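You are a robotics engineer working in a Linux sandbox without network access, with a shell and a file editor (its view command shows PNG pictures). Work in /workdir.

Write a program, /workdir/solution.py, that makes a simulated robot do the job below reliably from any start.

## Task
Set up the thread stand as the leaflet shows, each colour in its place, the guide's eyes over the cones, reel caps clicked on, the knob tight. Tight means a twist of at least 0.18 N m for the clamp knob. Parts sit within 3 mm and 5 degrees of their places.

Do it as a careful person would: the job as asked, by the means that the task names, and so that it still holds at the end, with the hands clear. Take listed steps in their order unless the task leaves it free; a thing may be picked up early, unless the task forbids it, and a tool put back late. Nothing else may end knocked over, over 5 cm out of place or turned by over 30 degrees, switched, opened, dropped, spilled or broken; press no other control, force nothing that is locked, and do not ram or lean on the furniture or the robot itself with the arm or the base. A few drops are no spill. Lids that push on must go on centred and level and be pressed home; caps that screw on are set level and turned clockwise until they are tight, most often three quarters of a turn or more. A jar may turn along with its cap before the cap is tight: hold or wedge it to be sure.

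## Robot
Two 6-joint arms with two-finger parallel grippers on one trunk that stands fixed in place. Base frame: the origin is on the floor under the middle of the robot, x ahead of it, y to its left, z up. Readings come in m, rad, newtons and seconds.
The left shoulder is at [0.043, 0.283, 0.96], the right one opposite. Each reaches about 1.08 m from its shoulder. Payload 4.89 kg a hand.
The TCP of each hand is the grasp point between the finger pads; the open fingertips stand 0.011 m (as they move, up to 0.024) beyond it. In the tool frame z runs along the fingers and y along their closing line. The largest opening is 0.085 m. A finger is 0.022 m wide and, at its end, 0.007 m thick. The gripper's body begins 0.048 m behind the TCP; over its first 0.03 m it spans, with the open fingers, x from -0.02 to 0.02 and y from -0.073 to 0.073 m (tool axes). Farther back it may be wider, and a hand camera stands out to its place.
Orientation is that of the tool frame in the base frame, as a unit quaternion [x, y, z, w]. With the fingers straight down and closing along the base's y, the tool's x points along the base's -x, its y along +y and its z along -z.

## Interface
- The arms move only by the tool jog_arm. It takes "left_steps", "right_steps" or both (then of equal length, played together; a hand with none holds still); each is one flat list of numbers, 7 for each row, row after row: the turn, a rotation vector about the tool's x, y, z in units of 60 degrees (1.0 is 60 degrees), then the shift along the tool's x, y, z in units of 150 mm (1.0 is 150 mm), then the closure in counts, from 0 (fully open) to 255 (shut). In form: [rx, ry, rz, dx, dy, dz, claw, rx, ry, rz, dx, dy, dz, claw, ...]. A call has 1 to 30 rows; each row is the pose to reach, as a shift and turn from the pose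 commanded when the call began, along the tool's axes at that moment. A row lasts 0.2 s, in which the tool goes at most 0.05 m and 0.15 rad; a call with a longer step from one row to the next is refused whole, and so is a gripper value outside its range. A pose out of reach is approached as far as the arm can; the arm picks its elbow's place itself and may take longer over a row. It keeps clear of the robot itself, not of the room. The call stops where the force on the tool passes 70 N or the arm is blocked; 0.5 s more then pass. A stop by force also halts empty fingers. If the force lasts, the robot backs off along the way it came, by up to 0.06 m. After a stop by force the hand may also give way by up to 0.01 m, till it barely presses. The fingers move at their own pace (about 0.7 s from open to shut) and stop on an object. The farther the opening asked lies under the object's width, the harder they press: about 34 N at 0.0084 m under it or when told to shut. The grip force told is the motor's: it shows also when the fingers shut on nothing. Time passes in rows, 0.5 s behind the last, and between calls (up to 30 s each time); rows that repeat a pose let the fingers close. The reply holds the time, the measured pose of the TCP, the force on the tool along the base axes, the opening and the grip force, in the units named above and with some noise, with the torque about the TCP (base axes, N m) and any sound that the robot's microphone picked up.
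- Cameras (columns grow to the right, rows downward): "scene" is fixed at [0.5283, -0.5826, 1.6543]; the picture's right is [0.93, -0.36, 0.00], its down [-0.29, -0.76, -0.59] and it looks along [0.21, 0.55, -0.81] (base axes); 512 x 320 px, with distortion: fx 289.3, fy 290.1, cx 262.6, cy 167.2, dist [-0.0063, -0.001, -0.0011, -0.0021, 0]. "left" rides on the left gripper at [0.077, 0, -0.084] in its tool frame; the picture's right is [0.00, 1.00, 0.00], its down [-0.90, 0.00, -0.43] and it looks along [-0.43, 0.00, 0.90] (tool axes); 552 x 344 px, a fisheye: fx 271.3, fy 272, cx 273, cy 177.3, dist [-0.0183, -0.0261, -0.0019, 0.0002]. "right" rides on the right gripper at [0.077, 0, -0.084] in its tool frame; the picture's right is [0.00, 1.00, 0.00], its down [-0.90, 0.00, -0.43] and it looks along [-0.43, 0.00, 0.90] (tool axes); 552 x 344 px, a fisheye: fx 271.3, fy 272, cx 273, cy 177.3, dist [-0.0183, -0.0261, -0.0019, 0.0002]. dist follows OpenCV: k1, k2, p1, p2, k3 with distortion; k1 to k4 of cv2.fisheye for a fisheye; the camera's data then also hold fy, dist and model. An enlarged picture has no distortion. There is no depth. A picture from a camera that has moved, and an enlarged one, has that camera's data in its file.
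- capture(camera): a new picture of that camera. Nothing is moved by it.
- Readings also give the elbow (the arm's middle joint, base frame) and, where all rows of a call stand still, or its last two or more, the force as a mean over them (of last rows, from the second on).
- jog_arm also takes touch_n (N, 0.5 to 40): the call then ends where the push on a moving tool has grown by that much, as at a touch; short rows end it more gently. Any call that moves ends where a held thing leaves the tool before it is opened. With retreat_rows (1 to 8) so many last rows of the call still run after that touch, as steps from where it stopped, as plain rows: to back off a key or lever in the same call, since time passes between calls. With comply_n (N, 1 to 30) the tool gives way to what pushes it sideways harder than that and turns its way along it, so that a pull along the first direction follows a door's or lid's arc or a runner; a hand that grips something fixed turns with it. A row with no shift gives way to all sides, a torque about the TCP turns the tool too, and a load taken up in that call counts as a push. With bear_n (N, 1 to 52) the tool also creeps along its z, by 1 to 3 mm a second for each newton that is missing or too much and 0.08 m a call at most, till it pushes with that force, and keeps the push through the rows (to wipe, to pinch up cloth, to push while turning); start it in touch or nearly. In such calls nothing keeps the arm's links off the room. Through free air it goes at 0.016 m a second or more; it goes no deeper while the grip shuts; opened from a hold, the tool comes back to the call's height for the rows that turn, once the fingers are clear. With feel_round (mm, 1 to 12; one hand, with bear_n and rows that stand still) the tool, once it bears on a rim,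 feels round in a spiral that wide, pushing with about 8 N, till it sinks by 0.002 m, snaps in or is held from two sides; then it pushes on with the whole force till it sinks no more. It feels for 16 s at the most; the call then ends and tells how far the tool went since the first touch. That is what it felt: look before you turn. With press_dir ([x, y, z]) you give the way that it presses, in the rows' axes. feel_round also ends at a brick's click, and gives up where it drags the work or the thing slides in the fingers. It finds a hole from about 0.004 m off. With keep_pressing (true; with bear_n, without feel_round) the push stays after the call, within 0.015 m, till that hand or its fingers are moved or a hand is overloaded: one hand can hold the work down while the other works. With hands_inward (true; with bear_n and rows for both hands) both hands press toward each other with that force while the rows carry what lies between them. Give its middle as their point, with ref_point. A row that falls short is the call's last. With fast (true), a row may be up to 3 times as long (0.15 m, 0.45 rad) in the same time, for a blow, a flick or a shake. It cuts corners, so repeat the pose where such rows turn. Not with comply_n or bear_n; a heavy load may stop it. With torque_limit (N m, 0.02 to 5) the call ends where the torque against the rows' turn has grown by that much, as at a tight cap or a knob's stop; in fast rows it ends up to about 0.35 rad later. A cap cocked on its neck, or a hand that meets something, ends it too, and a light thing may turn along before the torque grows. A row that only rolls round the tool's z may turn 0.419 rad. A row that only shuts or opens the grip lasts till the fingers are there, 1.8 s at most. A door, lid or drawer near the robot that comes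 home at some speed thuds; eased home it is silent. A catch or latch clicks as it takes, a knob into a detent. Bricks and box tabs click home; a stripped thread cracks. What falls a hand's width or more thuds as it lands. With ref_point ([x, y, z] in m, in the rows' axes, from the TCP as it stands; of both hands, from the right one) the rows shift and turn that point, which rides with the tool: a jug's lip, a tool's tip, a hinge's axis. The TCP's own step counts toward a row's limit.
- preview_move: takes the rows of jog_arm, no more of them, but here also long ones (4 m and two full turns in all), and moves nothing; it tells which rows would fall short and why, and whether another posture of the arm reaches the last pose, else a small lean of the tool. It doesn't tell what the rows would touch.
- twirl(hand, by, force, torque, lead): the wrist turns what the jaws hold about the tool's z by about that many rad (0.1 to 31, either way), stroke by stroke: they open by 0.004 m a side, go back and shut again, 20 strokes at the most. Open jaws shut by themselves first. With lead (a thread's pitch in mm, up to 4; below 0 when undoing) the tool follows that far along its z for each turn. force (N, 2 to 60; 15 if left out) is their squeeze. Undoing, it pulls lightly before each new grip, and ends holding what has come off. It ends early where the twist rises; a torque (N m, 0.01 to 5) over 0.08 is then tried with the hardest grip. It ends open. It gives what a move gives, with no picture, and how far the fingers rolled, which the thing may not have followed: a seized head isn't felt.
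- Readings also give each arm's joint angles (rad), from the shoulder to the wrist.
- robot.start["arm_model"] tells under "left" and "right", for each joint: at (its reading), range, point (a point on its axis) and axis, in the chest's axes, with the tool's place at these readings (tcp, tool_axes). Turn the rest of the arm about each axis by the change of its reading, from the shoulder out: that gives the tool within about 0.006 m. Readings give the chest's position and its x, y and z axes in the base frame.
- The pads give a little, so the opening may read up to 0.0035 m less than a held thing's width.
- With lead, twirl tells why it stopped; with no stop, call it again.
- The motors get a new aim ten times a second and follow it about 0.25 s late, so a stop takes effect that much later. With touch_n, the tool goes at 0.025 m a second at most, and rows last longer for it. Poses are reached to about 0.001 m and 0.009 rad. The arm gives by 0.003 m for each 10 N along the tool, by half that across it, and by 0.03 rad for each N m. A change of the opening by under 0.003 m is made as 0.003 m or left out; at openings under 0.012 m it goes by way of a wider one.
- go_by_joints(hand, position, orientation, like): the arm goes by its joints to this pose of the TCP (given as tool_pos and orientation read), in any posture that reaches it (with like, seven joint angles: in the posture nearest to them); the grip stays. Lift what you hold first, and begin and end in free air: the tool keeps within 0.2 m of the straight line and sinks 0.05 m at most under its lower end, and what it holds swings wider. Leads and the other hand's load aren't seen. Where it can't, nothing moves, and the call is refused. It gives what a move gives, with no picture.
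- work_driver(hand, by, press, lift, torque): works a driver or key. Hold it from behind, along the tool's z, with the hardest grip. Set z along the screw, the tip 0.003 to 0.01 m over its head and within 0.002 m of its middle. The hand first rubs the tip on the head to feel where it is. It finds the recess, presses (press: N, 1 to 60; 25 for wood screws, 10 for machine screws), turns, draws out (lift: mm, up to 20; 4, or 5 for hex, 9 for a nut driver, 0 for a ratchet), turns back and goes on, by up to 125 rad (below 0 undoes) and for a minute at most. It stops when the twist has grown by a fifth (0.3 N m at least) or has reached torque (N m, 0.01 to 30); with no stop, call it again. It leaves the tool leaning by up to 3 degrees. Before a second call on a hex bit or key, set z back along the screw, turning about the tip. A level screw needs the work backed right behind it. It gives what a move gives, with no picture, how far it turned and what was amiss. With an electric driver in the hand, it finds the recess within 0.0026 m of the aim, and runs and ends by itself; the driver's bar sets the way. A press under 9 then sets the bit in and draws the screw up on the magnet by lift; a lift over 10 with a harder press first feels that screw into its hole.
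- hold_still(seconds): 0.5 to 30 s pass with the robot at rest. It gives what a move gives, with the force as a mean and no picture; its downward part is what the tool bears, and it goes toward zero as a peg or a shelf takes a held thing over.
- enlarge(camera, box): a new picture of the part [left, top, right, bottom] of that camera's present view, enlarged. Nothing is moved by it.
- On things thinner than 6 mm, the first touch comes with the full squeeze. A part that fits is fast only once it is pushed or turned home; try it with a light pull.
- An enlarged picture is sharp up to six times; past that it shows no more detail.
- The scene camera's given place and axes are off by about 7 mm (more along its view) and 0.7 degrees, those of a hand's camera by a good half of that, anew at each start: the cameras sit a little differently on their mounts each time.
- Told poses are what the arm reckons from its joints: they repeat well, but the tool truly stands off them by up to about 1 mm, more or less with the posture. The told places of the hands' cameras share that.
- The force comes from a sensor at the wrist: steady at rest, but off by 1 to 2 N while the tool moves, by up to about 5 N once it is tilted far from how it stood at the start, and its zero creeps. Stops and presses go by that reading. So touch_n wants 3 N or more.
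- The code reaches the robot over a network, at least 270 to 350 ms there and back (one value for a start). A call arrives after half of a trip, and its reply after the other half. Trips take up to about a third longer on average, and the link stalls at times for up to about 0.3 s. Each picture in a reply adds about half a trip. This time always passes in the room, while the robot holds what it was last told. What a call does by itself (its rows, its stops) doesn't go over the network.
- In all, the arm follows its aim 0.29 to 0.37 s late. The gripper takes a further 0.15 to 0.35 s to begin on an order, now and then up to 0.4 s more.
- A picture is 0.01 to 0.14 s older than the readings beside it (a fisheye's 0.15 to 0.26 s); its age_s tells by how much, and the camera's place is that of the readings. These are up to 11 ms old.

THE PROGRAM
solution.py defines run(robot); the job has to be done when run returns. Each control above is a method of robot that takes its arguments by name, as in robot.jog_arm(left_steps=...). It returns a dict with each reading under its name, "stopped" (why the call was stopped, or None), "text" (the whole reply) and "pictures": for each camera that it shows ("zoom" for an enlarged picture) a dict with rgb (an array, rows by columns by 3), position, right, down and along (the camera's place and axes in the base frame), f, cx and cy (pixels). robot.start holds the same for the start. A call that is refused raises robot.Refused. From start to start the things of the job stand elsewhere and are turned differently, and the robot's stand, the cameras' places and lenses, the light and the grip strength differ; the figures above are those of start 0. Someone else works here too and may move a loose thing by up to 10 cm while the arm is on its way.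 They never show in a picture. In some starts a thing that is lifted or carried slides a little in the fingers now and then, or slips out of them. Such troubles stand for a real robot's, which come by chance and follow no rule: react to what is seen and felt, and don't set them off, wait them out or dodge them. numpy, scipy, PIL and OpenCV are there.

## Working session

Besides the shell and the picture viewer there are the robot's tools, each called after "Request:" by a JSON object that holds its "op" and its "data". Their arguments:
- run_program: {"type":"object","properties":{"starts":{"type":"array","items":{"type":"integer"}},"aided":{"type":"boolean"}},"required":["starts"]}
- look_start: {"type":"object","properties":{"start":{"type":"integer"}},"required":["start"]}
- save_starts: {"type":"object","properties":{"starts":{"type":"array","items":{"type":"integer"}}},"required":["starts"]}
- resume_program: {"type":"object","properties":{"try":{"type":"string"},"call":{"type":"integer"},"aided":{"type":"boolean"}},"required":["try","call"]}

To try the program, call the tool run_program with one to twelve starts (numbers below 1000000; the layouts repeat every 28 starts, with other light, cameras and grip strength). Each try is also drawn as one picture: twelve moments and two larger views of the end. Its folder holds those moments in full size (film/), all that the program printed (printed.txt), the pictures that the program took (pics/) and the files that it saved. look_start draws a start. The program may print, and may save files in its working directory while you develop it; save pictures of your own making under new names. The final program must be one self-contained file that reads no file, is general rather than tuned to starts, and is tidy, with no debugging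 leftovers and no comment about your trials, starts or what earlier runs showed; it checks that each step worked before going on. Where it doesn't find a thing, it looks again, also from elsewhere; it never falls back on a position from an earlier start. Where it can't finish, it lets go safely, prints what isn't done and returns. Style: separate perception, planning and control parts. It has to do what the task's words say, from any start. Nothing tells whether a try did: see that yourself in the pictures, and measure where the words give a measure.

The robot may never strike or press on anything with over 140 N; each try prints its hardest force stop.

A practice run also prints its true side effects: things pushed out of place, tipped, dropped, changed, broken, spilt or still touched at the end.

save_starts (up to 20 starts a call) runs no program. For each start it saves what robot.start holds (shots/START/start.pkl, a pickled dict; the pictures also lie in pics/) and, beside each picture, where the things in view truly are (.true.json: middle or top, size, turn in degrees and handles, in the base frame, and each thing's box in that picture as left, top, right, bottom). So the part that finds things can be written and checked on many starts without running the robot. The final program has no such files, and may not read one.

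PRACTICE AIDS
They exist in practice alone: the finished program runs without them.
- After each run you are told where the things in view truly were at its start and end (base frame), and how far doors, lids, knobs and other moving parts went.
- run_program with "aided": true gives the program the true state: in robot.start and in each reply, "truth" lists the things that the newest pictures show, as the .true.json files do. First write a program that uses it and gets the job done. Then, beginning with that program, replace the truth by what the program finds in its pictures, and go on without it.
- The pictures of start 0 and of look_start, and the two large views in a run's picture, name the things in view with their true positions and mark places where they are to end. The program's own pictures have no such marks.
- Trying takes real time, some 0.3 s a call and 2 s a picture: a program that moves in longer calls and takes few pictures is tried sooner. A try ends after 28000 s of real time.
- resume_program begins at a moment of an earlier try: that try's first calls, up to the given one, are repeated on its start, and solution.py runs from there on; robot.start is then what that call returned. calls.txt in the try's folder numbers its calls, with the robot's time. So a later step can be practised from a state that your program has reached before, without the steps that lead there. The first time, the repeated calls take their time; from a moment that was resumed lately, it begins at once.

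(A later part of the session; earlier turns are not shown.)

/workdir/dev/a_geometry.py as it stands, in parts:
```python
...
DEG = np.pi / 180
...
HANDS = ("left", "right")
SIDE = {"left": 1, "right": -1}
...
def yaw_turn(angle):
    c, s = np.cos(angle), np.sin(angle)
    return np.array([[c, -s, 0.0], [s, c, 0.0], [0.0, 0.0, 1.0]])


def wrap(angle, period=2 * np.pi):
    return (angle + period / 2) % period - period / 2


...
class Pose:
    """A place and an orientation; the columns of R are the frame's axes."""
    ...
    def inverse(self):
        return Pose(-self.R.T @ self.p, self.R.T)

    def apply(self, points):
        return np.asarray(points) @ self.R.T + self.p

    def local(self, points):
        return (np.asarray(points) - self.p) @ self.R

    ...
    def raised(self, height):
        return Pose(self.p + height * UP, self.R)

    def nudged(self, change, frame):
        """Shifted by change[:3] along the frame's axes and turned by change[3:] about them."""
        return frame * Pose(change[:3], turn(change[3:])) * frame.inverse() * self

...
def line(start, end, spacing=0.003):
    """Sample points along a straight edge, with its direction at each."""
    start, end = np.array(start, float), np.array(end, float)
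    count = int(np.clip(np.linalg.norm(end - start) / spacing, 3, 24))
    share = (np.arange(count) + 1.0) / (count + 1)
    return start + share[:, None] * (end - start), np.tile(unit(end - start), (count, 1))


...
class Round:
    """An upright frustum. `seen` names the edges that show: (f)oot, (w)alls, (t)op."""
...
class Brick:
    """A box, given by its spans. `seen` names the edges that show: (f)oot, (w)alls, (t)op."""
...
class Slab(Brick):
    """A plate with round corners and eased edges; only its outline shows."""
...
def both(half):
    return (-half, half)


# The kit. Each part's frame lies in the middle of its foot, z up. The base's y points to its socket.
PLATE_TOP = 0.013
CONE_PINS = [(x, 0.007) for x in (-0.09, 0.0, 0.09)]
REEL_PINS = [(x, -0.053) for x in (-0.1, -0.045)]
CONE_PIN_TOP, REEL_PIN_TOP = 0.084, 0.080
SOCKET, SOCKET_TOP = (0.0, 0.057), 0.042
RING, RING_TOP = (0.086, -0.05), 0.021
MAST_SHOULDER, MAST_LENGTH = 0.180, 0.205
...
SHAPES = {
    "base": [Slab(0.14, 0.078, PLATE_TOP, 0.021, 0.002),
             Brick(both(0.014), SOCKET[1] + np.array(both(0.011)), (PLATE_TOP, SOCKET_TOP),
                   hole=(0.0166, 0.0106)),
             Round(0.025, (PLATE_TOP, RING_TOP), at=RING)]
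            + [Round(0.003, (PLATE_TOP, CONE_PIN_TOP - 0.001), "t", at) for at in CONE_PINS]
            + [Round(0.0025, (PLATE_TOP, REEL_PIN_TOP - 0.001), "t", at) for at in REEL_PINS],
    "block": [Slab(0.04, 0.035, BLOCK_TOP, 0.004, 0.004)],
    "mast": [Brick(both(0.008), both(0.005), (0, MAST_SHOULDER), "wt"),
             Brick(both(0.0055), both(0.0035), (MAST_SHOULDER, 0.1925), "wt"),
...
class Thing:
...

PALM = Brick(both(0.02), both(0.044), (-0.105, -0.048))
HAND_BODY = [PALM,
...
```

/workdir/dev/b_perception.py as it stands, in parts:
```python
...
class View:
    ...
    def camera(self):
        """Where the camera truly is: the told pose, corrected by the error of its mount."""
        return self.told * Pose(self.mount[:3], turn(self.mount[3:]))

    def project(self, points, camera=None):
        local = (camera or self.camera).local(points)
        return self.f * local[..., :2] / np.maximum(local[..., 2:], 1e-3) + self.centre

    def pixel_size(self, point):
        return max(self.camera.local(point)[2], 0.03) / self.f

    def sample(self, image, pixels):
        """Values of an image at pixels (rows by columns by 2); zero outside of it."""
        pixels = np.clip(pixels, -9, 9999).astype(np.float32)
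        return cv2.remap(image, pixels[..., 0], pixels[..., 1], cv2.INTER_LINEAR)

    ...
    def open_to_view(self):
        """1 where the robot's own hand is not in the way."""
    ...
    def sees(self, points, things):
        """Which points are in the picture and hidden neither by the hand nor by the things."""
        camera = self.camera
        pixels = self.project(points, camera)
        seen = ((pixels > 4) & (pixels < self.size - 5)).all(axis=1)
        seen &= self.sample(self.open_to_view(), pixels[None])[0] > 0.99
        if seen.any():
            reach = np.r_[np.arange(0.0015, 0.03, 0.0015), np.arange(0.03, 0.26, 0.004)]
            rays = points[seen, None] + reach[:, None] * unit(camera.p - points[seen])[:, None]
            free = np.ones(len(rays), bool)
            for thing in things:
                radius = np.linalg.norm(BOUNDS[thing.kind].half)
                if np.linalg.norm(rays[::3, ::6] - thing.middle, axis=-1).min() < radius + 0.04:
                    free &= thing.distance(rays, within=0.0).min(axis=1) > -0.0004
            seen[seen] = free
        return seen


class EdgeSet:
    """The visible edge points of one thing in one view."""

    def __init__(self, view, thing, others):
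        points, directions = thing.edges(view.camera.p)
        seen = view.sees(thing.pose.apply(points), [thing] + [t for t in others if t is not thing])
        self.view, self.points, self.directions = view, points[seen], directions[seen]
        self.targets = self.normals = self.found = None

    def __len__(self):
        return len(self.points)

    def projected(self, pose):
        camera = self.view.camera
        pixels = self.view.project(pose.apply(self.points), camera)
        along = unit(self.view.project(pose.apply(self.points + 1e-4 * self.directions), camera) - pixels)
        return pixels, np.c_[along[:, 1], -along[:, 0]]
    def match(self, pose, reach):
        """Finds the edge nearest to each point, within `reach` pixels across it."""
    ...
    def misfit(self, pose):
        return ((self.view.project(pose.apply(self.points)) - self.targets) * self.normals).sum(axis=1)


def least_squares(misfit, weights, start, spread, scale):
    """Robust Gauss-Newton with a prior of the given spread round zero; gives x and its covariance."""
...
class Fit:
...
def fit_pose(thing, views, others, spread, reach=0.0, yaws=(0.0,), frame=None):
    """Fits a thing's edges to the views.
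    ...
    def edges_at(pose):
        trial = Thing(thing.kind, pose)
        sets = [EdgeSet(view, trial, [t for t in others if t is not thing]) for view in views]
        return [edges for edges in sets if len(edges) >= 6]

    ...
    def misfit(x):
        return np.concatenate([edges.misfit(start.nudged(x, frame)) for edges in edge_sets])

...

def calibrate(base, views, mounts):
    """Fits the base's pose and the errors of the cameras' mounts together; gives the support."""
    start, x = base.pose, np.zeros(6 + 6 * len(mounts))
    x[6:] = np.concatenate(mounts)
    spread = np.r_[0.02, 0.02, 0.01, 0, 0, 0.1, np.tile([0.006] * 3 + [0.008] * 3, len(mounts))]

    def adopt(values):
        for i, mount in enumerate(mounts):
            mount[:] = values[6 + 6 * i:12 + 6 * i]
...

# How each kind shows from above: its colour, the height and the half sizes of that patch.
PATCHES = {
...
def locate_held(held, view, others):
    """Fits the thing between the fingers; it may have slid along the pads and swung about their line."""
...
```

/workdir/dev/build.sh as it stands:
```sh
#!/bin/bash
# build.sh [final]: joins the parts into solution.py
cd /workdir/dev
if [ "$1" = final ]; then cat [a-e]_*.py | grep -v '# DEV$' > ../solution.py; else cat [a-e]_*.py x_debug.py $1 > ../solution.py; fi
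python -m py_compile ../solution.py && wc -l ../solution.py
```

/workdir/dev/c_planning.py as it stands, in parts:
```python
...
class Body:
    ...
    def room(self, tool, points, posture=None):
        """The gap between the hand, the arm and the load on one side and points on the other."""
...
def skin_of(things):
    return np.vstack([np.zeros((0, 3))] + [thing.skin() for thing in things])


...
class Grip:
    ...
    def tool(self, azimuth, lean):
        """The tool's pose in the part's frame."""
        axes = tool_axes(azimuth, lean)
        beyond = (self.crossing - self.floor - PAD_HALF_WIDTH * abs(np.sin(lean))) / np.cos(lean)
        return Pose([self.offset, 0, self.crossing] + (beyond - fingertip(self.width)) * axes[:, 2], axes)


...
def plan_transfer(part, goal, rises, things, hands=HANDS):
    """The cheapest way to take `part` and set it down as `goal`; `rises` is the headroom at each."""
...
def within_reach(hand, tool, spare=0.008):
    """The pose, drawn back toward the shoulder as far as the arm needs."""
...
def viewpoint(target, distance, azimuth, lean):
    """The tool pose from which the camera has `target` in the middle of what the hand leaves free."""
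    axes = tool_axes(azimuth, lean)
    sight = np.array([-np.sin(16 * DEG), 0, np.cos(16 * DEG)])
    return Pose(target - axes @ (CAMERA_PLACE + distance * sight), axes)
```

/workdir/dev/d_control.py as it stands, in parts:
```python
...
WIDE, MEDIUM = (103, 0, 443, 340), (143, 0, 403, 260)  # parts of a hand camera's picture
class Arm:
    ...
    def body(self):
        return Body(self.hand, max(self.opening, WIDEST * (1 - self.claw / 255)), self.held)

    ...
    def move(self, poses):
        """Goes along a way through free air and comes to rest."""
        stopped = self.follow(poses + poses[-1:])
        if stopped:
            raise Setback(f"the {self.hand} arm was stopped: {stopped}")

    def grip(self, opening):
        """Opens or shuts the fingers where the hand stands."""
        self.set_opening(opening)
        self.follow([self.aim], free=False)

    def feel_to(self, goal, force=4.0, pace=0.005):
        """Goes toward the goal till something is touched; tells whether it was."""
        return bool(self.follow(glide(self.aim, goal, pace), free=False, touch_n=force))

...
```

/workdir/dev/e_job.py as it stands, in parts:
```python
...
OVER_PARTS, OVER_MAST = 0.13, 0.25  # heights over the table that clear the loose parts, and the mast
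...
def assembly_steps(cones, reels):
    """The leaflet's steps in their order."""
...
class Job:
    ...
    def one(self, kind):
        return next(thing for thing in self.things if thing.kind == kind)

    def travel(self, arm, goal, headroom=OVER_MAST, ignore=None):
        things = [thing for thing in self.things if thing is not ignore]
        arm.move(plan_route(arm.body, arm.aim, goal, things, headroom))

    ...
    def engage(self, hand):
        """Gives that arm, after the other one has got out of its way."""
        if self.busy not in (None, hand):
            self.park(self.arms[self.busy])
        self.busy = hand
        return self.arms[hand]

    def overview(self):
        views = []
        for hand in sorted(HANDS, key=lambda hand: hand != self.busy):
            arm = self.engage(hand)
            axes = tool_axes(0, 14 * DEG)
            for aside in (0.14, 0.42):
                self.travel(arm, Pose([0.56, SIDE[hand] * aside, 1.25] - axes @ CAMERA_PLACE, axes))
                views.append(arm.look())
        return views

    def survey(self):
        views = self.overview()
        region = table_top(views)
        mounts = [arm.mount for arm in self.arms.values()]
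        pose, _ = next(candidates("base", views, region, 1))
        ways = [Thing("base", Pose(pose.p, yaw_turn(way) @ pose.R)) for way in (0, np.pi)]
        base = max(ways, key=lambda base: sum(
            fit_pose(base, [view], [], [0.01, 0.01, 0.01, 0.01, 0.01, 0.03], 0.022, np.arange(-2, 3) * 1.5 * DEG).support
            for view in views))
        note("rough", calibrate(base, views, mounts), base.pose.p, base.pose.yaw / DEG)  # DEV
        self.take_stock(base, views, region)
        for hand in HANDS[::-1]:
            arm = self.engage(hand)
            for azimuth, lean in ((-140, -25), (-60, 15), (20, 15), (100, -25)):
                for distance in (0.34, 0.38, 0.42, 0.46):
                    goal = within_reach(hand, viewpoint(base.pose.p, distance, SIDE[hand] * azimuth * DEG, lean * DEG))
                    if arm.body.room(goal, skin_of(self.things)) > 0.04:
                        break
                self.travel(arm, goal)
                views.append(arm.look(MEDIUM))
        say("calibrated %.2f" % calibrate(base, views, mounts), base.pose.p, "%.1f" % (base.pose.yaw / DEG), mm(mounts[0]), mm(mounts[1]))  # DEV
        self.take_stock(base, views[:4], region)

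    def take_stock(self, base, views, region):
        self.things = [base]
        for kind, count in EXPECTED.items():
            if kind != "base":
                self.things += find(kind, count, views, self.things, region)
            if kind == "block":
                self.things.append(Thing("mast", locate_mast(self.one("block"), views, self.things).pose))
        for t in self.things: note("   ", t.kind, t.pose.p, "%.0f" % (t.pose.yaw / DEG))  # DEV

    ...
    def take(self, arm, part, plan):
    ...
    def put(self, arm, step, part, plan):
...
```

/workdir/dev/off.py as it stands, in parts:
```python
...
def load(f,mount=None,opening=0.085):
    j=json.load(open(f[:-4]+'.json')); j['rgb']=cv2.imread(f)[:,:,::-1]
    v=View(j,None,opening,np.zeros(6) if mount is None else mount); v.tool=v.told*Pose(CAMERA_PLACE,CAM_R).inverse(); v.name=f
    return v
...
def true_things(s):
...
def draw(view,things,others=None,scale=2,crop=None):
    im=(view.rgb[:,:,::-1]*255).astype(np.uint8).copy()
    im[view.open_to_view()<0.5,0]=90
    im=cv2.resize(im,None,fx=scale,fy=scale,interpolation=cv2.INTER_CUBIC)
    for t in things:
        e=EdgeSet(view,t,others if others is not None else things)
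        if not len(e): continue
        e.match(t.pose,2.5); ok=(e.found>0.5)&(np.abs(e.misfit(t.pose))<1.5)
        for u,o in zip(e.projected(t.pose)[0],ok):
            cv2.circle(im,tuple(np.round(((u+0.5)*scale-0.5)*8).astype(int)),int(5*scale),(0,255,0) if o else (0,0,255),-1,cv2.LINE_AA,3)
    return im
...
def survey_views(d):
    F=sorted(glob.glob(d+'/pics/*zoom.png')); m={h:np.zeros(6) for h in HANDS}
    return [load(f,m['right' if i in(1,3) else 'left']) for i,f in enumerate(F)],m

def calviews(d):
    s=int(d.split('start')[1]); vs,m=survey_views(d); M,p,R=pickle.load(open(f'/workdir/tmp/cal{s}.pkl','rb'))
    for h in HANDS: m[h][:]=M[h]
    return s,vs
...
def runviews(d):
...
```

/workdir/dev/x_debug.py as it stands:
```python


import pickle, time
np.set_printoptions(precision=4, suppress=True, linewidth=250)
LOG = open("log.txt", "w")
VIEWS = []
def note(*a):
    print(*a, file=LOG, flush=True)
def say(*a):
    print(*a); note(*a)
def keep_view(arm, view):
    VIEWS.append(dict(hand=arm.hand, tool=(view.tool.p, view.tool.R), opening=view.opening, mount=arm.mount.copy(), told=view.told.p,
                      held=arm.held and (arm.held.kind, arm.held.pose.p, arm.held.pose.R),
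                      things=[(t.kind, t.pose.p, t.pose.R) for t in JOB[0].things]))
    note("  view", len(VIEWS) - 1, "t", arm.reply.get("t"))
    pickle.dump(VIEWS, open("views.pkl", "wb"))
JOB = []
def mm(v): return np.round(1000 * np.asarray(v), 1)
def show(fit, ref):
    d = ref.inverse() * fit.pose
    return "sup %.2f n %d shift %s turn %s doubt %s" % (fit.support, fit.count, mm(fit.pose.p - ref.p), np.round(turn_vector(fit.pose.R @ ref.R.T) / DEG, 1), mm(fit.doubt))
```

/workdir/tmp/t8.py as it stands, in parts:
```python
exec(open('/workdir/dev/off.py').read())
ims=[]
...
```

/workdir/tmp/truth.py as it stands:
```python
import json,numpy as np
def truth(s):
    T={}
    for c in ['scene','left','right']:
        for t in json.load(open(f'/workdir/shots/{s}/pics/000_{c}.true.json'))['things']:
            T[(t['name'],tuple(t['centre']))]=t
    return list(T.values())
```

View /workdir/tmp/g.png

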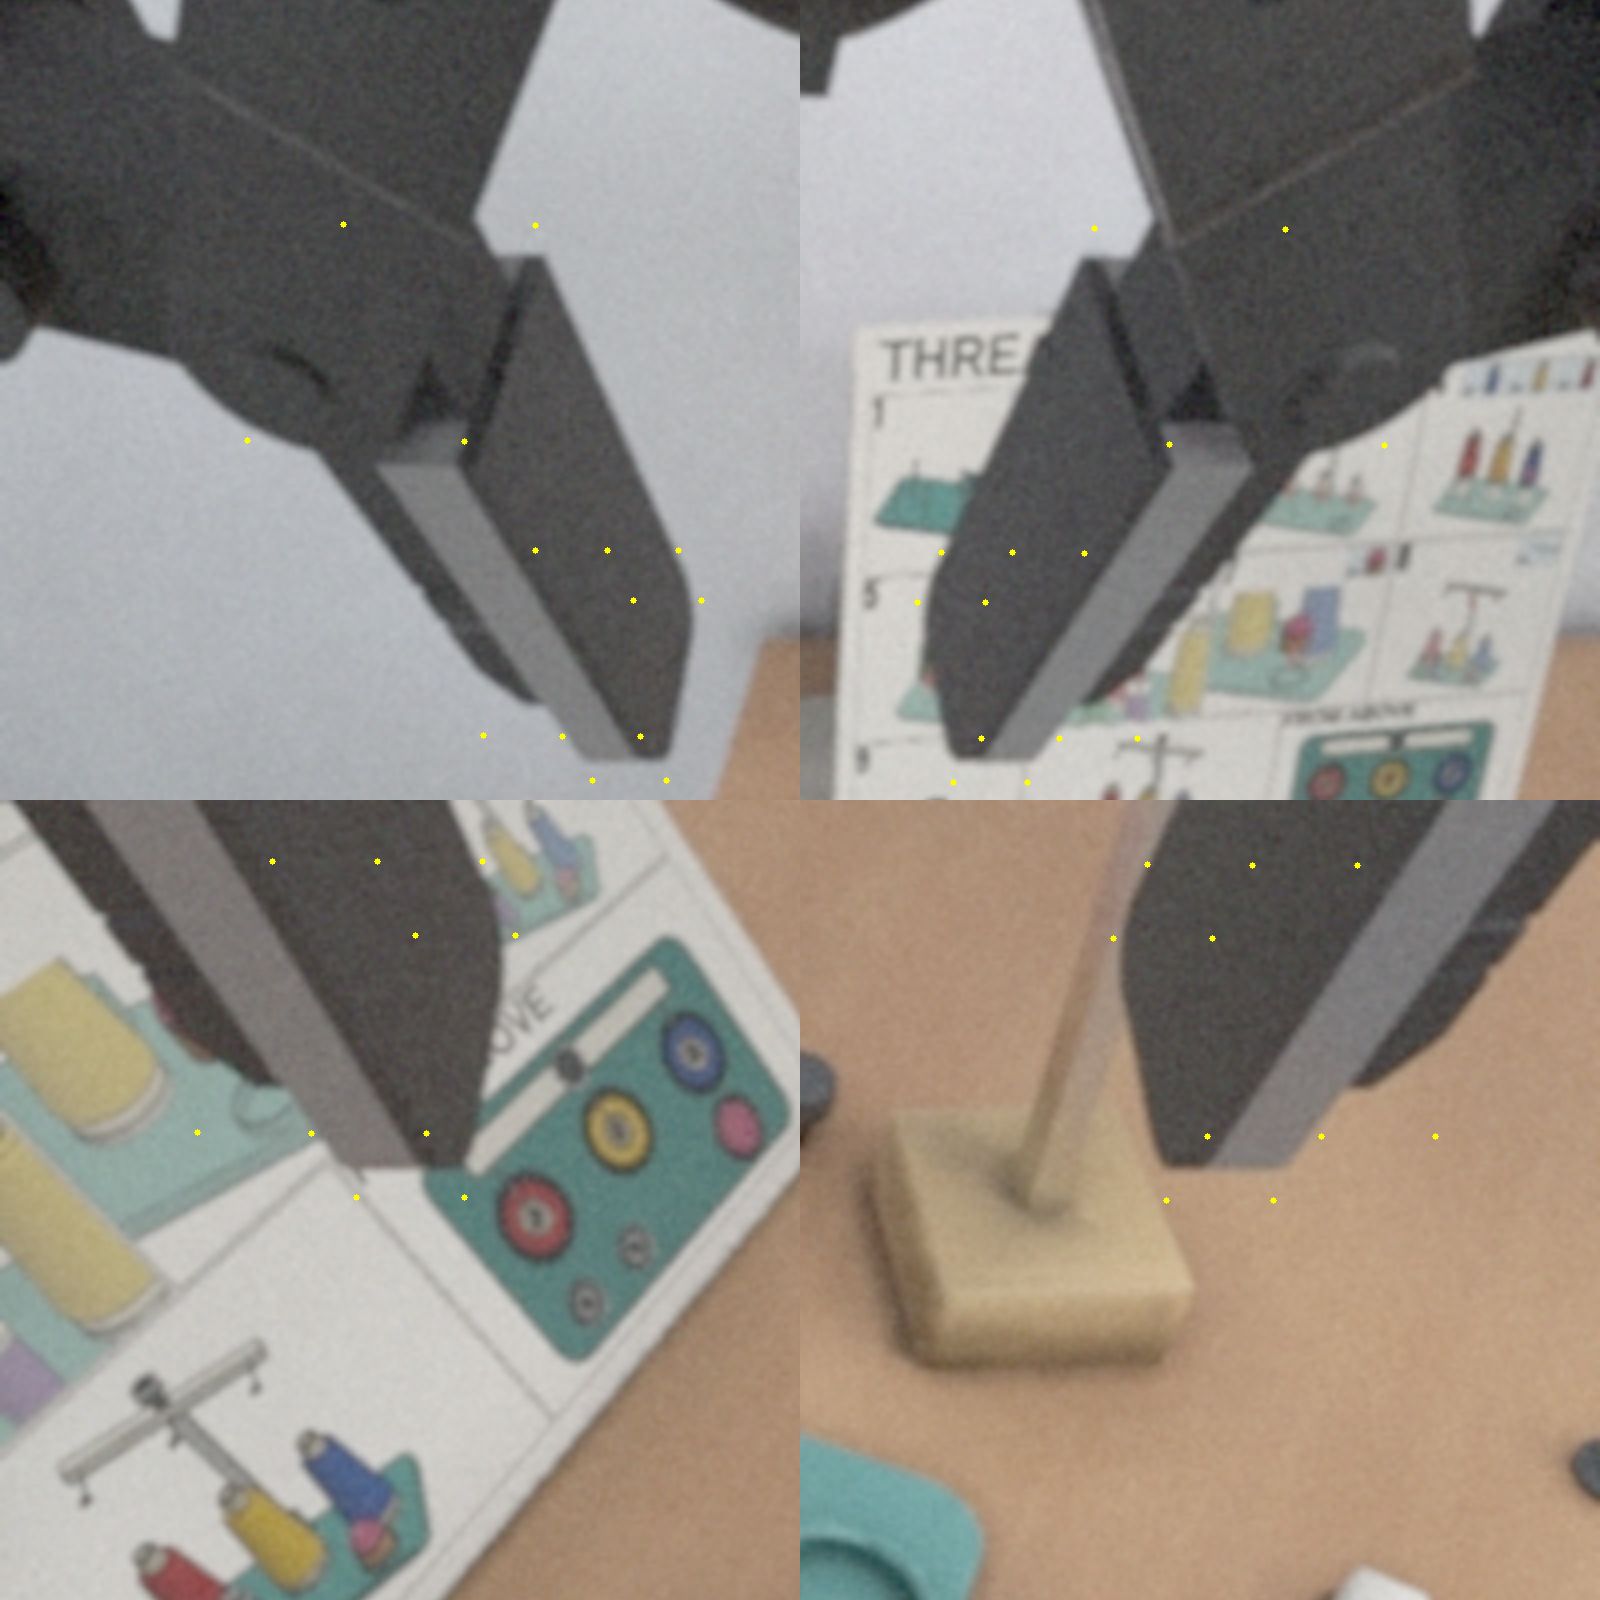

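```bash
cd /workdir && python - <<'EOF'
s=open('dev/a_geometry.py').read()
s=s.replace("PLATE_TOP = 0.013","PLATE_TOP = 0.014").replace("SOCKET, SOCKET_TOP = (0.0, 0.057), 0.042","SOCKET, SOCKET_TOP = (0.0, 0.058), 0.040")
s=s.replace('''(0, MAST_SHOULDER), "wt"),''','''(0, MAST_SHOULDER), "fwt"),''')
open('dev/a_geometry.py','w').write(s)
EOF
cat > dev/bundle.py <<'EOF'
"""joint adjustment of shape parameters, mounts and poses over recorded runs (development only)"""
exec(open('/workdir/dev/off.py').read())
import scipy.sparse as sp, scipy.sparse.linalg as spl, os
class Lines(Brick):
    def __init__(s,L): s.L=L
    def edges(s,eye):
        for a,b in s.L:
            for m in(1,-1): yield line(np.array(a)*[1,m,1],np.array(b)*[1,m,1],0.0007)
PAR={
'fingers':(dict(g1=.0425,g2=.0425,t3=.0095,a1=-.011,t2=.0105,a3=.0095),lambda p:[Lines([((p['a1'],p['g1'],-.022),(p['a1'],p['g1'],.003)),((-.005,p['g2'],p['t2']),(.006,p['g2'],p['t2'])),((p['a3'],.0435,p['t3']),(p['a3'],.0485,p['t3']))])]),
'base':(dict(hx=.14,hy=.078,top=.014,corner=.021,ease=.002,sy=.058,st=.040,shx=.0166,shy=.0106,cy=.007,cx=.09,ct=.083,cr=.003,ry=-.053,r0=-.1,r1=-.045,rt=.079,rr=.0025),
  lambda p:[Slab(p['hx'],p['hy'],p['top'],p['corner'],p['ease']),Brick(both(.014),p['sy']+np.array(both(.011)),(.014,p['st']),hole=(p['shx'],p['shy'])),Round(.025,(.014,.021),at=RING)]+[Round(p['cr'],(.014,p['ct']),'t',(x*p['cx'],p['cy'])) for x in(-1,0,1)]+[Round(p['rr'],(.014,p['rt']),'t',(x,p['ry'])) for x in(p['r0'],p['r1'])]),
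'holder':(dict(rf=.028,zf0=0.,zf=.004,r0=.018,r1=.0112,rn=.011,top=.0495),lambda p:[Round(p['rf'],(p['zf0'],p['zf']),'ft'),Round((p['r0'],p['r1']),(.004,.036),'w'),Round(p['rn'],(.036,p['top']),'wt')]),
'cone':(dict(rf=.0275,zf0=0.,r0=.029,r1=.0215,rn=.012,top=.1115,bore=.0077),lambda p:[Round(p['rf'],(p['zf0'],.004),'f'),Round((p['r0'],p['r1']),(.006,.092),'w'),Round((.0215,.018),(.092,.0965)),Round(p['rn'],(.0965,p['top']),'wt',bore=p['bore'])]),
'reel':(dict(rf=.0152,zf0=0.,r=.0141,rt=.0152,top=.055),lambda p:[Round(p['rf'],(p['zf0'],.0035),'f'),Round(p['r'],(.0035,.0515),'w'),Round(p['rt'],(.0515,p['top']),'t')]),
'cap':(dict(rf=.014,zf0=0.,zf=.0025,rn=.0075,top=.0155),lambda p:[Round(p['rf'],(p['zf0'],p['zf']),'ft'),Round(p['rn'],(.0025,p['top']),'wt')]),
'cushion':(dict(r=.02,z0=0.,z1=.022,d0=.0195,d1=.017),lambda p:[Round(p['r'],(p['z0'],p['z1']),'fwt'),Round((p['d0'],p['d1']),(.022,.029),'w'),Round((.017,.011),(.029,.036))]),
'knob':(dict(rs=.0085,z0=0.,r=.0142,z1=.014,top=.0245),lambda p:[Round(p['rs'],(p['z0'],.014),'fw'),Round(p['r'],(p['z1'],p['top']),'fwt')]),
'block':(dict(hx=.04,hy=.035,top=.032,corner=.004,ease=.004),lambda p:[Slab(p['hx'],p['hy'],p['top'],p['corner'],p['ease'])]),
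'guide':(dict(hx=.105,hy=.009,top=.014,ease=.0015,h0=.0116,h1=.0076,ht=.014,ey=-.05,er=.006,ez=.0075),lambda p:[Slab(p['hx'],p['hy'],p['top'],.0015,p['ease']),Brick(both(.007),both(.005),(.013,p['ht']),hole=(p['h0'],p['h1']))]+[Brick(x+np.array(both(.001)),(-.044,-.009),(.006,.008)) for x,_ in CONE_PINS]+[Round(p['er'],(.0065,p['ez']),'t',(x,p['ey'])) for x,_ in CONE_PINS]),
'mast':(dict(hx=.008,hy=.005,z0=0.,sh=.18,tx=.0055,ty=.0035,tt=.1925,r=.003),lambda p:[Brick(both(p['hx']),both(p['hy']),(p['z0'],p['sh']),'fwt'),Brick(both(p['tx']),both(p['ty']),(.18,p['tt']),'wt'),Round(p['r'],(.1925,.204),'w')]),
}
if os.path.exists('/workdir/tmp/par.pkl'):
    for k,v in pickle.load(open('/workdir/tmp/par.pkl','rb')).items(): PAR[k][0].update({a:b for a,b in v.items() if a in PAR[k][0]})
START={k:dict(v[0]) for k,v in PAR.items()}
fam=lambda k:k.split()[-1]
def install():
    for k in list(SHAPES):
        if fam(k) in PAR and k!='fingers': SHAPES[k]=PAR[fam(k)][1](PAR[fam(k)][0])
def pts(solids,eye):
    p,d=zip(*(e for s in solids for e in s.edges(eye))); return np.vstack(p),np.vstack(d)
class Var:
    def __init__(s,sigma,x=None): s.sigma=np.array(sigma,float); s.x=np.zeros(len(s.sigma)) if x is None else x; s.i=None
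class Obs:
    """one thing in one view. pose(): world pose from vars"""
    def __init__(s,view,kind,pose,vars_,others=lambda:[]): s.view,s.kind,s.pose,s.vars,s.others=view,kind,pose,vars_,others
    def prepare(s,reach):
        v=s.view; P=s.pose(); s.eye=P.local(v.camera.p); f=fam(s.kind)
        p,d=pts(PAR[f][1](PAR[f][0]),s.eye)
        if f=='fingers':
            u=v.project(P.apply(p)); s.seen=((u>8)&(u<v.size-9)).all(1)
        else: s.seen=v.sees(P.apply(p),[Thing(s.kind,P)]+s.others())
        s.e=EdgeSet.__new__(EdgeSet); s.e.view,s.e.points,s.e.directions=v,p[s.seen],d[s.seen]
        if s.seen.sum()<6: return False
        s.e.match(P,reach); return True
def solve(obs,reaches,free_shapes,shape_sigma=0.001,verbose=True):
    for reach in reaches:
        install(); use=[o for o in obs if o.prepare(reach)]
        V=[]; n=0
        for o in use:
            for v in o.vars: v.i=None
        for o in use:
            for v in o.vars:
                if v.i is None: v.i=n; n+=len(v.x); V.append(v)
        S={}
        for f in free_shapes:
            for a in PAR[f][0]: S[f,a]=n; n+=1
        rows=[];R=[];W=[]; built={}
        for (f,a) in S:
            q=dict(PAR[f][0]); q[a]+=1e-6; built[f,a]=PAR[f][1](q)
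        for o in use:
            P=o.pose(); r=o.e.misfit(P); cols=[];J=[]
            for v in o.vars:
                for j in np.flatnonzero(v.sigma):
                    v.x[j]+=1e-6; J.append((o.e.misfit(o.pose())-r)/1e-6); v.x[j]-=1e-6; cols.append(v.i+j)
            keep=o.e.points
            for (f,a),c in S.items():
                if f==fam(o.kind):
                    p=pts(built[f,a],o.eye)[0]
                    if len(p)==len(o.seen):
                        o.e.points=p[o.seen]; d=(o.e.misfit(P)-r)/1e-6
                        if np.abs(d).max()<1e5: J.append(d); cols.append(c)
            o.e.points=keep; J=np.array(J).T
            rows.append(sp.csr_matrix((J.ravel(),(np.repeat(np.arange(len(r)),len(cols)),np.tile(cols,len(r)))),shape=(len(r),n))); R.append(r); W.append(o.e.found)
        J=sp.vstack(rows).tocsr(); r=np.concatenate(R); w=np.concatenate(W); pri=np.zeros(n); x0=np.zeros(n)
        for v in V: pri[v.i:v.i+len(v.x)]=1/np.maximum(v.sigma,1e-9)**2; x0[v.i:v.i+len(v.x)]=v.x
        for (f,a),c in S.items(): pri[c]=shape_sigma**-2; x0[c]=PAR[f][0][a]-START[f][a]
        dx=np.zeros(n)
        for _ in range(5):
            rr=r+J@dx; ww=w/(1+(rr/(0.5*reach))**2)**2; N=(J.T@sp.diags(ww)@J+sp.diags(pri)).tocsc()
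            dx-=spl.spsolve(N,J.T@(ww*rr)+pri*(x0+dx))
        for v in V: v.x+=dx[v.i:v.i+len(v.x)]
        for (f,a),c in S.items(): PAR[f][0][a]+=dx[c]
        rr=r+J@dx
        if verbose: print('reach',reach,'obs',len(use),'median|r| %.3f'%np.median(np.abs(rr[w>.5])),flush=True)
    lu=spl.splu(N)
    for f in free_shapes:
        print(f,' '.join('%s=%.2f(%.2f)'%(a,1000*b,1000*np.sqrt(lu.solve(np.eye(n)[S[f,a]])[S[f,a]])) for a,b in PAR[f][0].items()))
    install(); return use
def save(): pickle.dump({k:v[0] for k,v in PAR.items()},open('/workdir/tmp/par.pkl','wb'))
def world_obs(v,thing,var,things):
    """thing standing in the world; the view's told pose has its own small error"""
    p0=thing.pose
    return Obs(v,thing.kind,lambda:p0.nudged(var.x,Pose(p0.p)).nudged(v.err.x,Pose(v.tool.p)),[var,v.err,v.mvar],lambda:[t for t in things if t is not thing])
EOF
cat > tmp/b1.py <<'EOF'
exec(open('/workdir/dev/bundle.py').read())
obs=[];runs=[]
for d in sorted(glob.glob('runs/01[01]_start*'))+['runs/012_start0','runs/012_start2']:
    s=int(d.split('start')[1]); T=true_things(s); b=[t for t in T if t.kind=='base'][0]
    if '012' in d:
        va=runviews(d); vs=va[:12]; M={h:[v for v in va[12:] if v.hand==h][0].mount.copy() for h in HANDS}
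    else:
        _,vs=calviews(d); M={'left':vs[0].mount,'right':vs[1].mount}
        for i,v in enumerate(vs): v.hand='right' if i in(1,3) else 'left'
    MV={h:Var([.005]*3+[.007]*3,M[h]) for h in HANDS}; bv=Var([.002,.002,.0004,0,0,.01])
    for v in vs:
        v.mount=M[v.hand]; v.mvar=MV[v.hand]; v.err=Var([.0004]*3+[.0007]*3)
        obs.append(world_obs(v,b,bv,T)); obs.append(Obs(v,'fingers',lambda v=v:v.tool,[v.mvar]))
    runs.append((d,M,{h:M[h].copy() for h in HANDS},bv,vs))
solve(obs,(12,8,4),[]); use=solve(obs,(4,3,2,2),['fingers','base'])
for d,M,M0,bv,vs in runs: print(d[5:],*[np.round(1000*x,1) for x in(M['left'],M['left']-M0['left'],M['right'],bv.x[[0,1,2,5]])])
print('mean mount',np.round(1000*np.mean([r[1][h] for r in runs for h in HANDS],0),1),'sd',np.round(1000*np.std([r[1][h] for r in runs for h in HANDS],0),1))
print('view err sd',np.round(1000*np.std([v.err.x for r in runs for v in r[4]],0),2))
print('finger res',np.median([np.median(np.abs(o.e.misfit(o.pose()))) for o in use if o.kind=='fingers']))
save(); pickle.dump({r[0]:r[1] for r in runs},open('tmp/mounts.pkl','wb'))
EOF
time python tmp/b1.py
```

```text
reach 12 obs 272 median|r| 0.356
reach 8 obs 272 median|r| 0.327
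reach 4 obs 272 median|r| 0.289
reach 4 obs 272 median|r| 0.145
reach 3 obs 272 median|r| 0.138
reach 2 obs 272 median|r| 0.134
reach 2 obs 272 median|r| 0.133
fingers g1=42.72(0.25) g2=42.68(0.24) t3=9.46(0.56) a1=-10.71(0.51) t2=11.74(0.53) a3=10.41(0.40)
base hx=139.99(0.07) hy=78.00(0.05) top=15.15(0.32) corner=20.70(0.10) ease=3.89(0.27) sy=58.04(0.04) st=41.56(0.17) shx=16.23(0.06) shy=10.23(0.05) cy=8.02(0.03) cx=90.05(0.05) ct=81.85(0.16) cr=2.67(0.02) ry=-52.02(0.04) r0=-100.06(0.06) r1=-45.06(0.05) rt=78.05(0.17) rr=2.13(0.02)
010_start1 [-1.9  0.9 -4.3 -0.9 -0.8  1.5] [ 0.4 -1.1 -0.4 -2.5 -1.   1.5] [ 2.8 -0.3  1.6 -1.2 -8.5  0.8] [ 1.3 -0.8  0.6 -1.1]
010_start2 [ 1.3 -1.1 10.  -5.5  4.5 -4.7] [ 0.2 -2.5  0.2 -5.3 -0.7  2.2] [-6.7  2.7  1.6 -3.8 -0.7 -0.5] [-1.5  0.6  0.2 -2. ]
010_start3 [ 2.5 -3.8 -2.5 -2.6 -4.7 -1.8] [-0.  -1.   0.3 -1.9 -0.   1.1] [ 1.8  0.6 -5.1 -8.7 -3.7  4.6] [-0.7 -0.6  0.1  1. ]
010_start8 [ 1.7 -4.7 -3.8 -2.4 -2.  -4.9] [-0.3 -0.7  0.7 -1.3 -0.   2.4] [ 1.7 -0.2  1.8  0.   1.4  5.7] [ 1.3  0.3  0.2 -3.1]
011_start12 [ 2.7 -3.   4.   3.7  7.5  5. ] [ 0.1 -2.1  0.2 -4.5 -0.4  2.1] [-4.5 -0.  -1.5  3.1 -5.9 -3.2] [-0.4 -0.9  0.2 -6.6]
011_start13 [ 1.8 -3.   0.5 -3.2 -3.3  6.5] [-0.2 -0.5  0.4 -0.8  0.5  0.5] [-4.8 -0.7 -1.1 -3.1 -1.6 -2.3] [ 0.2 -0.4  0.4  5.7]
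011_start15 [-1.9  2.6 -4.6 -4.6  1.8 -4.2] [-0.2 -2.9 -0.9 -6.6 -0.1  2.3] [ 1.1  0.3 -6.9  5.5  0.1  0.5] [-0.3 -0.5  0.4  3. ]
011_start20 [-0.6 -1.1  4.2  1.7  4.4 -1. ] [-0.5 -0.3 -0.2 -0.8  0.8  0.3] [ 1.7  3.9  3.8  5.8 -1.5  4.3] [0.5 0.9 0.3 2.3]
011_start22 [-2.1 -0.4  9.3  6.6 -6.1 -1.6] [-0.5 -0.3  0.4 -0.5  1.1 -0.2] [ 0.9  4.6  9.3  4.  -2.   0.2] [ 0.3 -1.1  0.3 -5.3]
011_start27 [-1.2  3.8 -2.1 -2.6 -0.9 -3.8] [ 0.  -0.  -1.7 -1.7 -0.4 -0.1] [ 0.9 -0.1  1.7 -1.   6.6  3.6] [-0.5  0.3  0.3  4.6]
011_start4 [ 1.3  2.1  3.8 -1.6 -2.6 -0.5] [-0.1 -0.6  0.3 -1.  -0.2  1.2] [-0.6 -1.5  0.4  5.9  5.2  1.5] [0.7 0.9 0.4 7.9]
011_start6 [-1.8  0.4  0.8  1.5  2.   8.8] [ 0.2 -0.1 -0.  -0.3  0.1 -2.1] [ 0.7 -0.4 -0.5 -1.8 -7.3 -4.9] [-1.  -0.1 -0.2  3.7]
011_start7 [ 1.7  4.7  1.2 -0.3  8.1 -1.2] [ 0.5 -0.8 -0.1 -1.7 -1.   0.7] [ 2.4 -0.4 -8.1  7.4 -8.5 -2.1] [-1.2 -0.4  0.3  7.6]
011_start9 [ 0.8 -2.7 -3.7  0.4  4.2  1.4] [-0.1 -2.2 -0.4 -4.9 -0.2  2. ] [ 1.2 -1.1  0.9  6.6  4.1  3.1] [ 1.5  0.3  0.9 -8.8]
012_start0 [ 3.6  5.4 -4.6 -0.8  4.9 -7.1] [ 1.2 -0.3  1.3  0.3 -2.2 -0.3] [-1.  -1.   4.5 -6.  -4.6  2.4] [-0.3 -0.8 -0.4 -2.4]
012_start2 [ 1.3 -0.9 11.2 -5.   4.3 -4.5] [-0.5  0.5  1.4  1.4  1.1  0.9] [-7.   1.5  3.  -7.4  0.1 -0.7] [-0.7  0.6 -0.5 -2.1]
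mean mount [-0.   0.2  0.8 -0.3 -0.2  0. ] sd [2.7 2.5 4.8 4.3 4.6 3.8]
view err sd [0.16 0.23 0.17 0.21 0.19 0.13]
finger res 0.07657848294670953
real	0m30.389s
user	0m27.709s
sys	0m3.040s
```

```bash
cd /workdir && python - <<'EOF'
s=open('dev/a_geometry.py').read()
s=s.replace("CONE_PINS = [(x, 0.007)","CONE_PINS = [(x, 0.008)").replace("REEL_PINS = [(x, -0.053)","REEL_PINS = [(x, -0.052)")
s=s.replace("SOCKET, SOCKET_TOP = (0.0, 0.058), 0.040","SOCKET, SOCKET_TOP = (0.0, 0.058), 0.0416")
s=s.replace("CONE_PIN_TOP, REEL_PIN_TOP = 0.084, 0.080","CONE_PIN_TOP, REEL_PIN_TOP = 0.084, 0.079")
s=s.replace("Slab(0.14, 0.078, PLATE_TOP, 0.021, 0.002)","Slab(0.14, 0.078, PLATE_TOP + 0.001, 0.0207, 0.0038)").replace("hole=(0.0166, 0.0106)","hole=(0.0162, 0.0102)")
s=s.replace("Round(0.003, (PLATE_TOP, CONE_PIN_TOP - 0.001)","Round(0.0027, (PLATE_TOP, CONE_PIN_TOP - 0.002)").replace("Round(0.0025, (PLATE_TOP, REEL_PIN_TOP - 0.001)","Round(0.0021, (PLATE_TOP, REEL_PIN_TOP - 0.001)")
s=s.replace('''PALM = Brick(''','''# Edges of an open fingertip that stand out against the background; the other finger mirrors them.
FINGER_EDGES = [((-0.0107, 0.0427, -0.022), (-0.0107, 0.0427, 0.003)),
                ((-0.005, 0.0427, 0.0117), (0.006, 0.0427, 0.0117)),
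                ((0.0104, 0.0435, 0.0095), (0.0104, 0.0485, 0.0095))]
PALM = Brick(''')
open('dev/a_geometry.py','w').write(s)
s=open('dev/b_perception.py').read()
s=s.replace('''    """The visible edge points of one thing in one view."""

    def __init__(self, view, thing, others):
        points, directions = thing.edges(view.camera.p)
        seen = view.sees(thing.pose.apply(points), [thing] + [t for t in others if t is not thing])
        self.view, self.points, self.directions = view, points[seen], directions[seen]
        self.targets = self.normals = self.found = None
''','''    """Points on the edges of one body, in its own frame, as one view shows them."""

    def __init__(self, view, points, directions):
        self.view, self.points, self.directions = view, points, directions
        self.targets = self.normals = self.found = None

    @classmethod
    def of_thing(cls, view, thing, others=()):
        points, directions = thing.edges(view.camera.p)
        seen = view.sees(thing.pose.apply(points), [thing, *others])
        return cls(view, points[seen], directions[seen])

    @classmethod
    def of_fingers(cls, view):
        lines = [line(*(np.array(edge) * [1, side, 1]), 0.0007) for edge in FINGER_EDGES for side in (1, -1)]
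        points, directions = (np.vstack(part) for part in zip(*lines))
        seen = view.contains(view.project(view.tool.apply(points)), 16)
        return cls(view, points[seen], directions[seen])
''')
s=s.replace('''    def pixel_size(self, point):''','''    def contains(self, pixels, margin):
        return ((pixels >= margin) & (pixels < self.size - margin)).all(axis=-1)

    def pixel_size(self, point):''')
s=s.replace('''        seen = ((pixels > 4) & (pixels < self.size - 5)).all(axis=1)
        seen &= self.sample(self.open_to_view(), pixels[None])[0] > 0.99
''','''        seen = self.contains(pixels, 5) & (self.sample(self.open_to_view(), pixels[None])[0] > 0.99)
''')
s=s.replace("sets = [EdgeSet(view, trial, [t for t in others if t is not thing]) for view in views]","sets = [EdgeSet.of_thing(view, trial, [t for t in others if t is not thing]) for view in views]")
a=s.index('def calibrate('); b=s.index('# How each kind shows')
s=s[:a]+'''def base_in_view(base, view):
    """Where one view alone puts the base, even if the camera's mount is not known yet."""
    return fit_pose(base, [view], [], [0.01, 0.01, 0.01, 0.01, 0.01, 0.03], 0.022, np.arange(-2, 3) * 1.5 * DEG)


def calibrate(base, views, mounts, others=()):
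    """Fits the base's pose and the errors of the cameras' mounts together; gives the support.

    The base, seen from afar, tells how each camera is turned; the open fingertips tell where it sits.
    """
    start = base.pose
    spread = np.r_[0.02, 0.02, 0.0006, 0, 0, 0.1, np.tile([0.005] * 3 + [0.007] * 3, len(mounts))]
    x = np.concatenate([np.zeros(6), *mounts])

    def misfit(values):
        for i, mount in enumerate(mounts):
            mount[:] = values[6 + 6 * i:12 + 6 * i]
        base.pose = start.nudged(values[:6], Pose(start.p))
        return np.concatenate([edges.misfit(base.pose) for edges in outlines]
                              + [edges.misfit(edges.view.tool) for edges in fingers])

    def adjust(scale):
        found = np.concatenate([edges.found for edges in outlines + fingers])
        values, _ = least_squares(misfit, found, x, spread, scale)
        return values, (found * (np.abs(misfit(values)) < 1.5)).mean()

    outlines, fingers = [], []
    for view in views:
        fit = base_in_view(base, view)
        edges = EdgeSet.of_thing(view, Thing("base", fit.pose), others)
        if fit.support > 0.4 and len(edges) > 30:
            edges.match(fit.pose, 2.5)
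            outlines.append(edges)
    if len(outlines) < 2:
        return 0.0
    for scale in (30, 10, 3):
        x, support = adjust(scale)
    outlines = [edges for edges in (EdgeSet.of_thing(view, base, others) for view in views) if len(edges) > 30]
    for pixels in (24, 12, 6, 3, 2):
        fingers = [EdgeSet.of_fingers(view) for view in views]
        for edges in fingers:
            edges.match(edges.view.tool, pixels)
        for edges in outlines:
            edges.match(base.pose, min(pixels, 4))
        x, support = adjust(0.6 * pixels)
    return support


'''+s[b:]
open('dev/b_perception.py','w').write(s)
s=open('dev/off.py').read()
s=s.replace("e=EdgeSet(view,t,others if others is not None else things)","e=EdgeSet.of_thing(view,t,[o for o in (others if others is not None else things) if o is not t])")
open('dev/off.py','w').write(s)
EOF
cat > tmp/t9.py <<'EOF'
exec(open('/workdir/dev/off.py').read())
MM=pickle.load(open('tmp/mounts.pkl','rb'))
for sub in ([0,1,2,3],[0,1,2,3,5],[0,1,2,3,4,6],[0,1,2,3,5,7],range(8)):
    E=[]; S=[]
    for d in sorted(glob.glob('runs/01[01]_start*')):
        s=int(d.split('start')[1]); vs,m=survey_views(d); T=true_things(s); b=[t for t in T if t.kind=='base'][0]
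        S.append(calibrate(b,[vs[i] for i in sub],list(m.values())))
        E.append(np.r_[m['left']-MM[d]['left'],m['right']-MM[d]['right']])
    E=1000*np.array(E); print(list(sub),'min sup %.2f'%min(S),'rms',np.sqrt((E**2).mean(0)).round(1),'max',np.abs(E).max(0).round(1))
EOF
python tmp/t9.py
```

```text
[0, 1, 2, 3] min sup 0.93 rms [0.2 0.3 0.1 2.8 1.2 0.7 0.2 0.3 0.1 2.7 1.2 0.8] max [0.4 0.6 0.3 5.3 2.8 1.8 0.3 0.4 0.2 4.1 2.4 2.4]
[0, 1, 2, 3, 5] min sup 0.93 rms [0.1 0.1 0.1 0.7 0.8 0.6 0.1 0.1 0.1 0.6 0.7 0.7] max [0.2 0.2 0.1 1.5 1.4 1.1 0.2 0.1 0.1 1.1 1.3 1.9]
[0, 1, 2, 3, 4, 6] min sup 0.94 rms [0.1 0.  0.1 0.4 0.5 0.7 0.1 0.1 0.  0.8 0.6 0.7] max [0.2 0.1 0.1 0.9 1.1 1.7 0.2 0.2 0.1 1.4 1.3 1.9]
[0, 1, 2, 3, 5, 7] min sup 0.94 rms [0.1 0.  0.1 0.3 0.4 0.4 0.1 0.1 0.1 0.5 0.4 0.7] max [0.2 0.1 0.1 0.6 0.9 1.  0.2 0.1 0.1 1.  0.8 1.8]
[0, 1, 2, 3, 4, 5, 6, 7] min sup 0.96 rms [0.  0.  0.1 0.3 0.3 0.4 0.1 0.1 0.  0.6 0.5 0.7] max [0.1 0.1 0.1 0.7 0.5 0.9 0.2 0.1 0.1 1.3 1.1 1.8]
```

```bash
cd /workdir && python - <<'EOF'
s=open('dev/e_job.py').read()
a=s.index('        base = max(ways, key='); b=s.index('    def take_stock(')
s=s[:a]+'''        base = max(ways, key=lambda base: sum(base_in_view(base, view).support for view in views))
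        note("rough", calibrate(base, views, mounts), base.pose.p, base.pose.yaw / DEG)  # DEV
        self.take_stock(base, views, region)
        for hand in HANDS:
            arm = self.engage(hand)
            for distance in (0.34, 0.38, 0.42, 0.46):
                goal = within_reach(hand, viewpoint(base.pose.p, distance, -SIDE[hand] * 85 * DEG, 10 * DEG))
                if arm.body.room(goal, skin_of(self.things)) > 0.04:
                    break
            self.travel(arm, goal)
            views.append(arm.look(MEDIUM))
        say("calibrated %.2f" % calibrate(base, views, mounts, self.things[1:]), base.pose.p, "%.1f" % (base.pose.yaw / DEG), mm(mounts[0]), mm(mounts[1]))  # DEV
        self.take_stock(base, views[:4], region)

'''+s[b:]
s=s.replace("for hand in sorted(HANDS, key=lambda hand: hand != self.busy):","for hand in sorted(HANDS[::-1], key=lambda hand: hand != self.busy):")
open('dev/e_job.py','w').write(s)
EOF
cat > dev/x_exp1.py <<'EOF'
def run(robot):
    job = Job(robot); job.survey(); self = job
    step = assembly_steps(("red", "yellow", "blue"), ("green", "purple"))[0]
    base = self.one("base"); part = self.one("mast"); goal = Thing(step.kind, base.pose * Pose(step.seat))
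    plan = plan_transfer(part, goal, (0.04, 0.045), self.things); arm = self.engage(plan.hand)
    self.take(arm, part, plan)
    seat = base.pose * Pose(step.seat); rise = step.entry - step.seat[2]
    self.travel(arm, (seat * plan.put.tool).raised(rise + 0.008), OVER_PARTS)
    def look():
        view = arm.look()
        fit = locate_held(arm.held, view, self.things)
        note("held", show(fit, view.tool * arm.held.pose))
        arm.held.pose = view.tool.inverse() * fit.pose
        fit = fit_pose(base, [view], self.things + [Thing("mast", fit.pose)], [0.001, 0.001, 0.0007, 0, 0, 0.004])
        note("base", show(fit, base.pose)); base.pose = fit.pose
    look(); out = []
    say("lean", plan.lean / DEG, plan.grip.width)
    for n, (dx, dy) in enumerate([(0, 0), (.5, 0), (-.5, 0), (0, .5), (0, -.5), (1, 0), (-1, 0), (0, 1), (0, -1), (1.5, 0), (-1.5, 0), (0, 1.5), (0, -1.5), (1, 1), (-1, -1), (2.2, 0), (0, 2.2), (0, 0)]):
        seat = base.pose * Pose(np.array(step.seat) + [dx / 1000, dy / 1000, 0])
        yaw = (arm.tool * arm.held.pose).yaw
        seat = Pose(seat.p, yaw_turn(seat.yaw + (np.pi if abs(wrap(yaw - seat.yaw)) > np.pi / 2 else 0)))
        goal = seat * arm.held.pose.inverse()
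        arm.move([goal.raised(rise + 0.003)])
        f0 = base.pose.local((arm.tool * arm.held.pose).p) - step.seat
        touched = arm.feel_to(goal.raised(rise - 0.012), 4.0, 0.002)
        f = base.pose.local((arm.tool * arm.held.pose).p) - step.seat
        out.append("(%.1f %.1f)->(%.1f %.1f) z%.1f" % (f0[0] * 1000, f0[1] * 1000, f[0] * 1000, f[1] * 1000, f[2] * 1000))
        arm.move([arm.aim.raised(0.008), goal.raised(rise + 0.008)])
        if n % 3 == 2: look()
    say(" | ".join(out))
EOF
dev/build.sh x_exp1.py
```

```text
1329 ../solution.py
```

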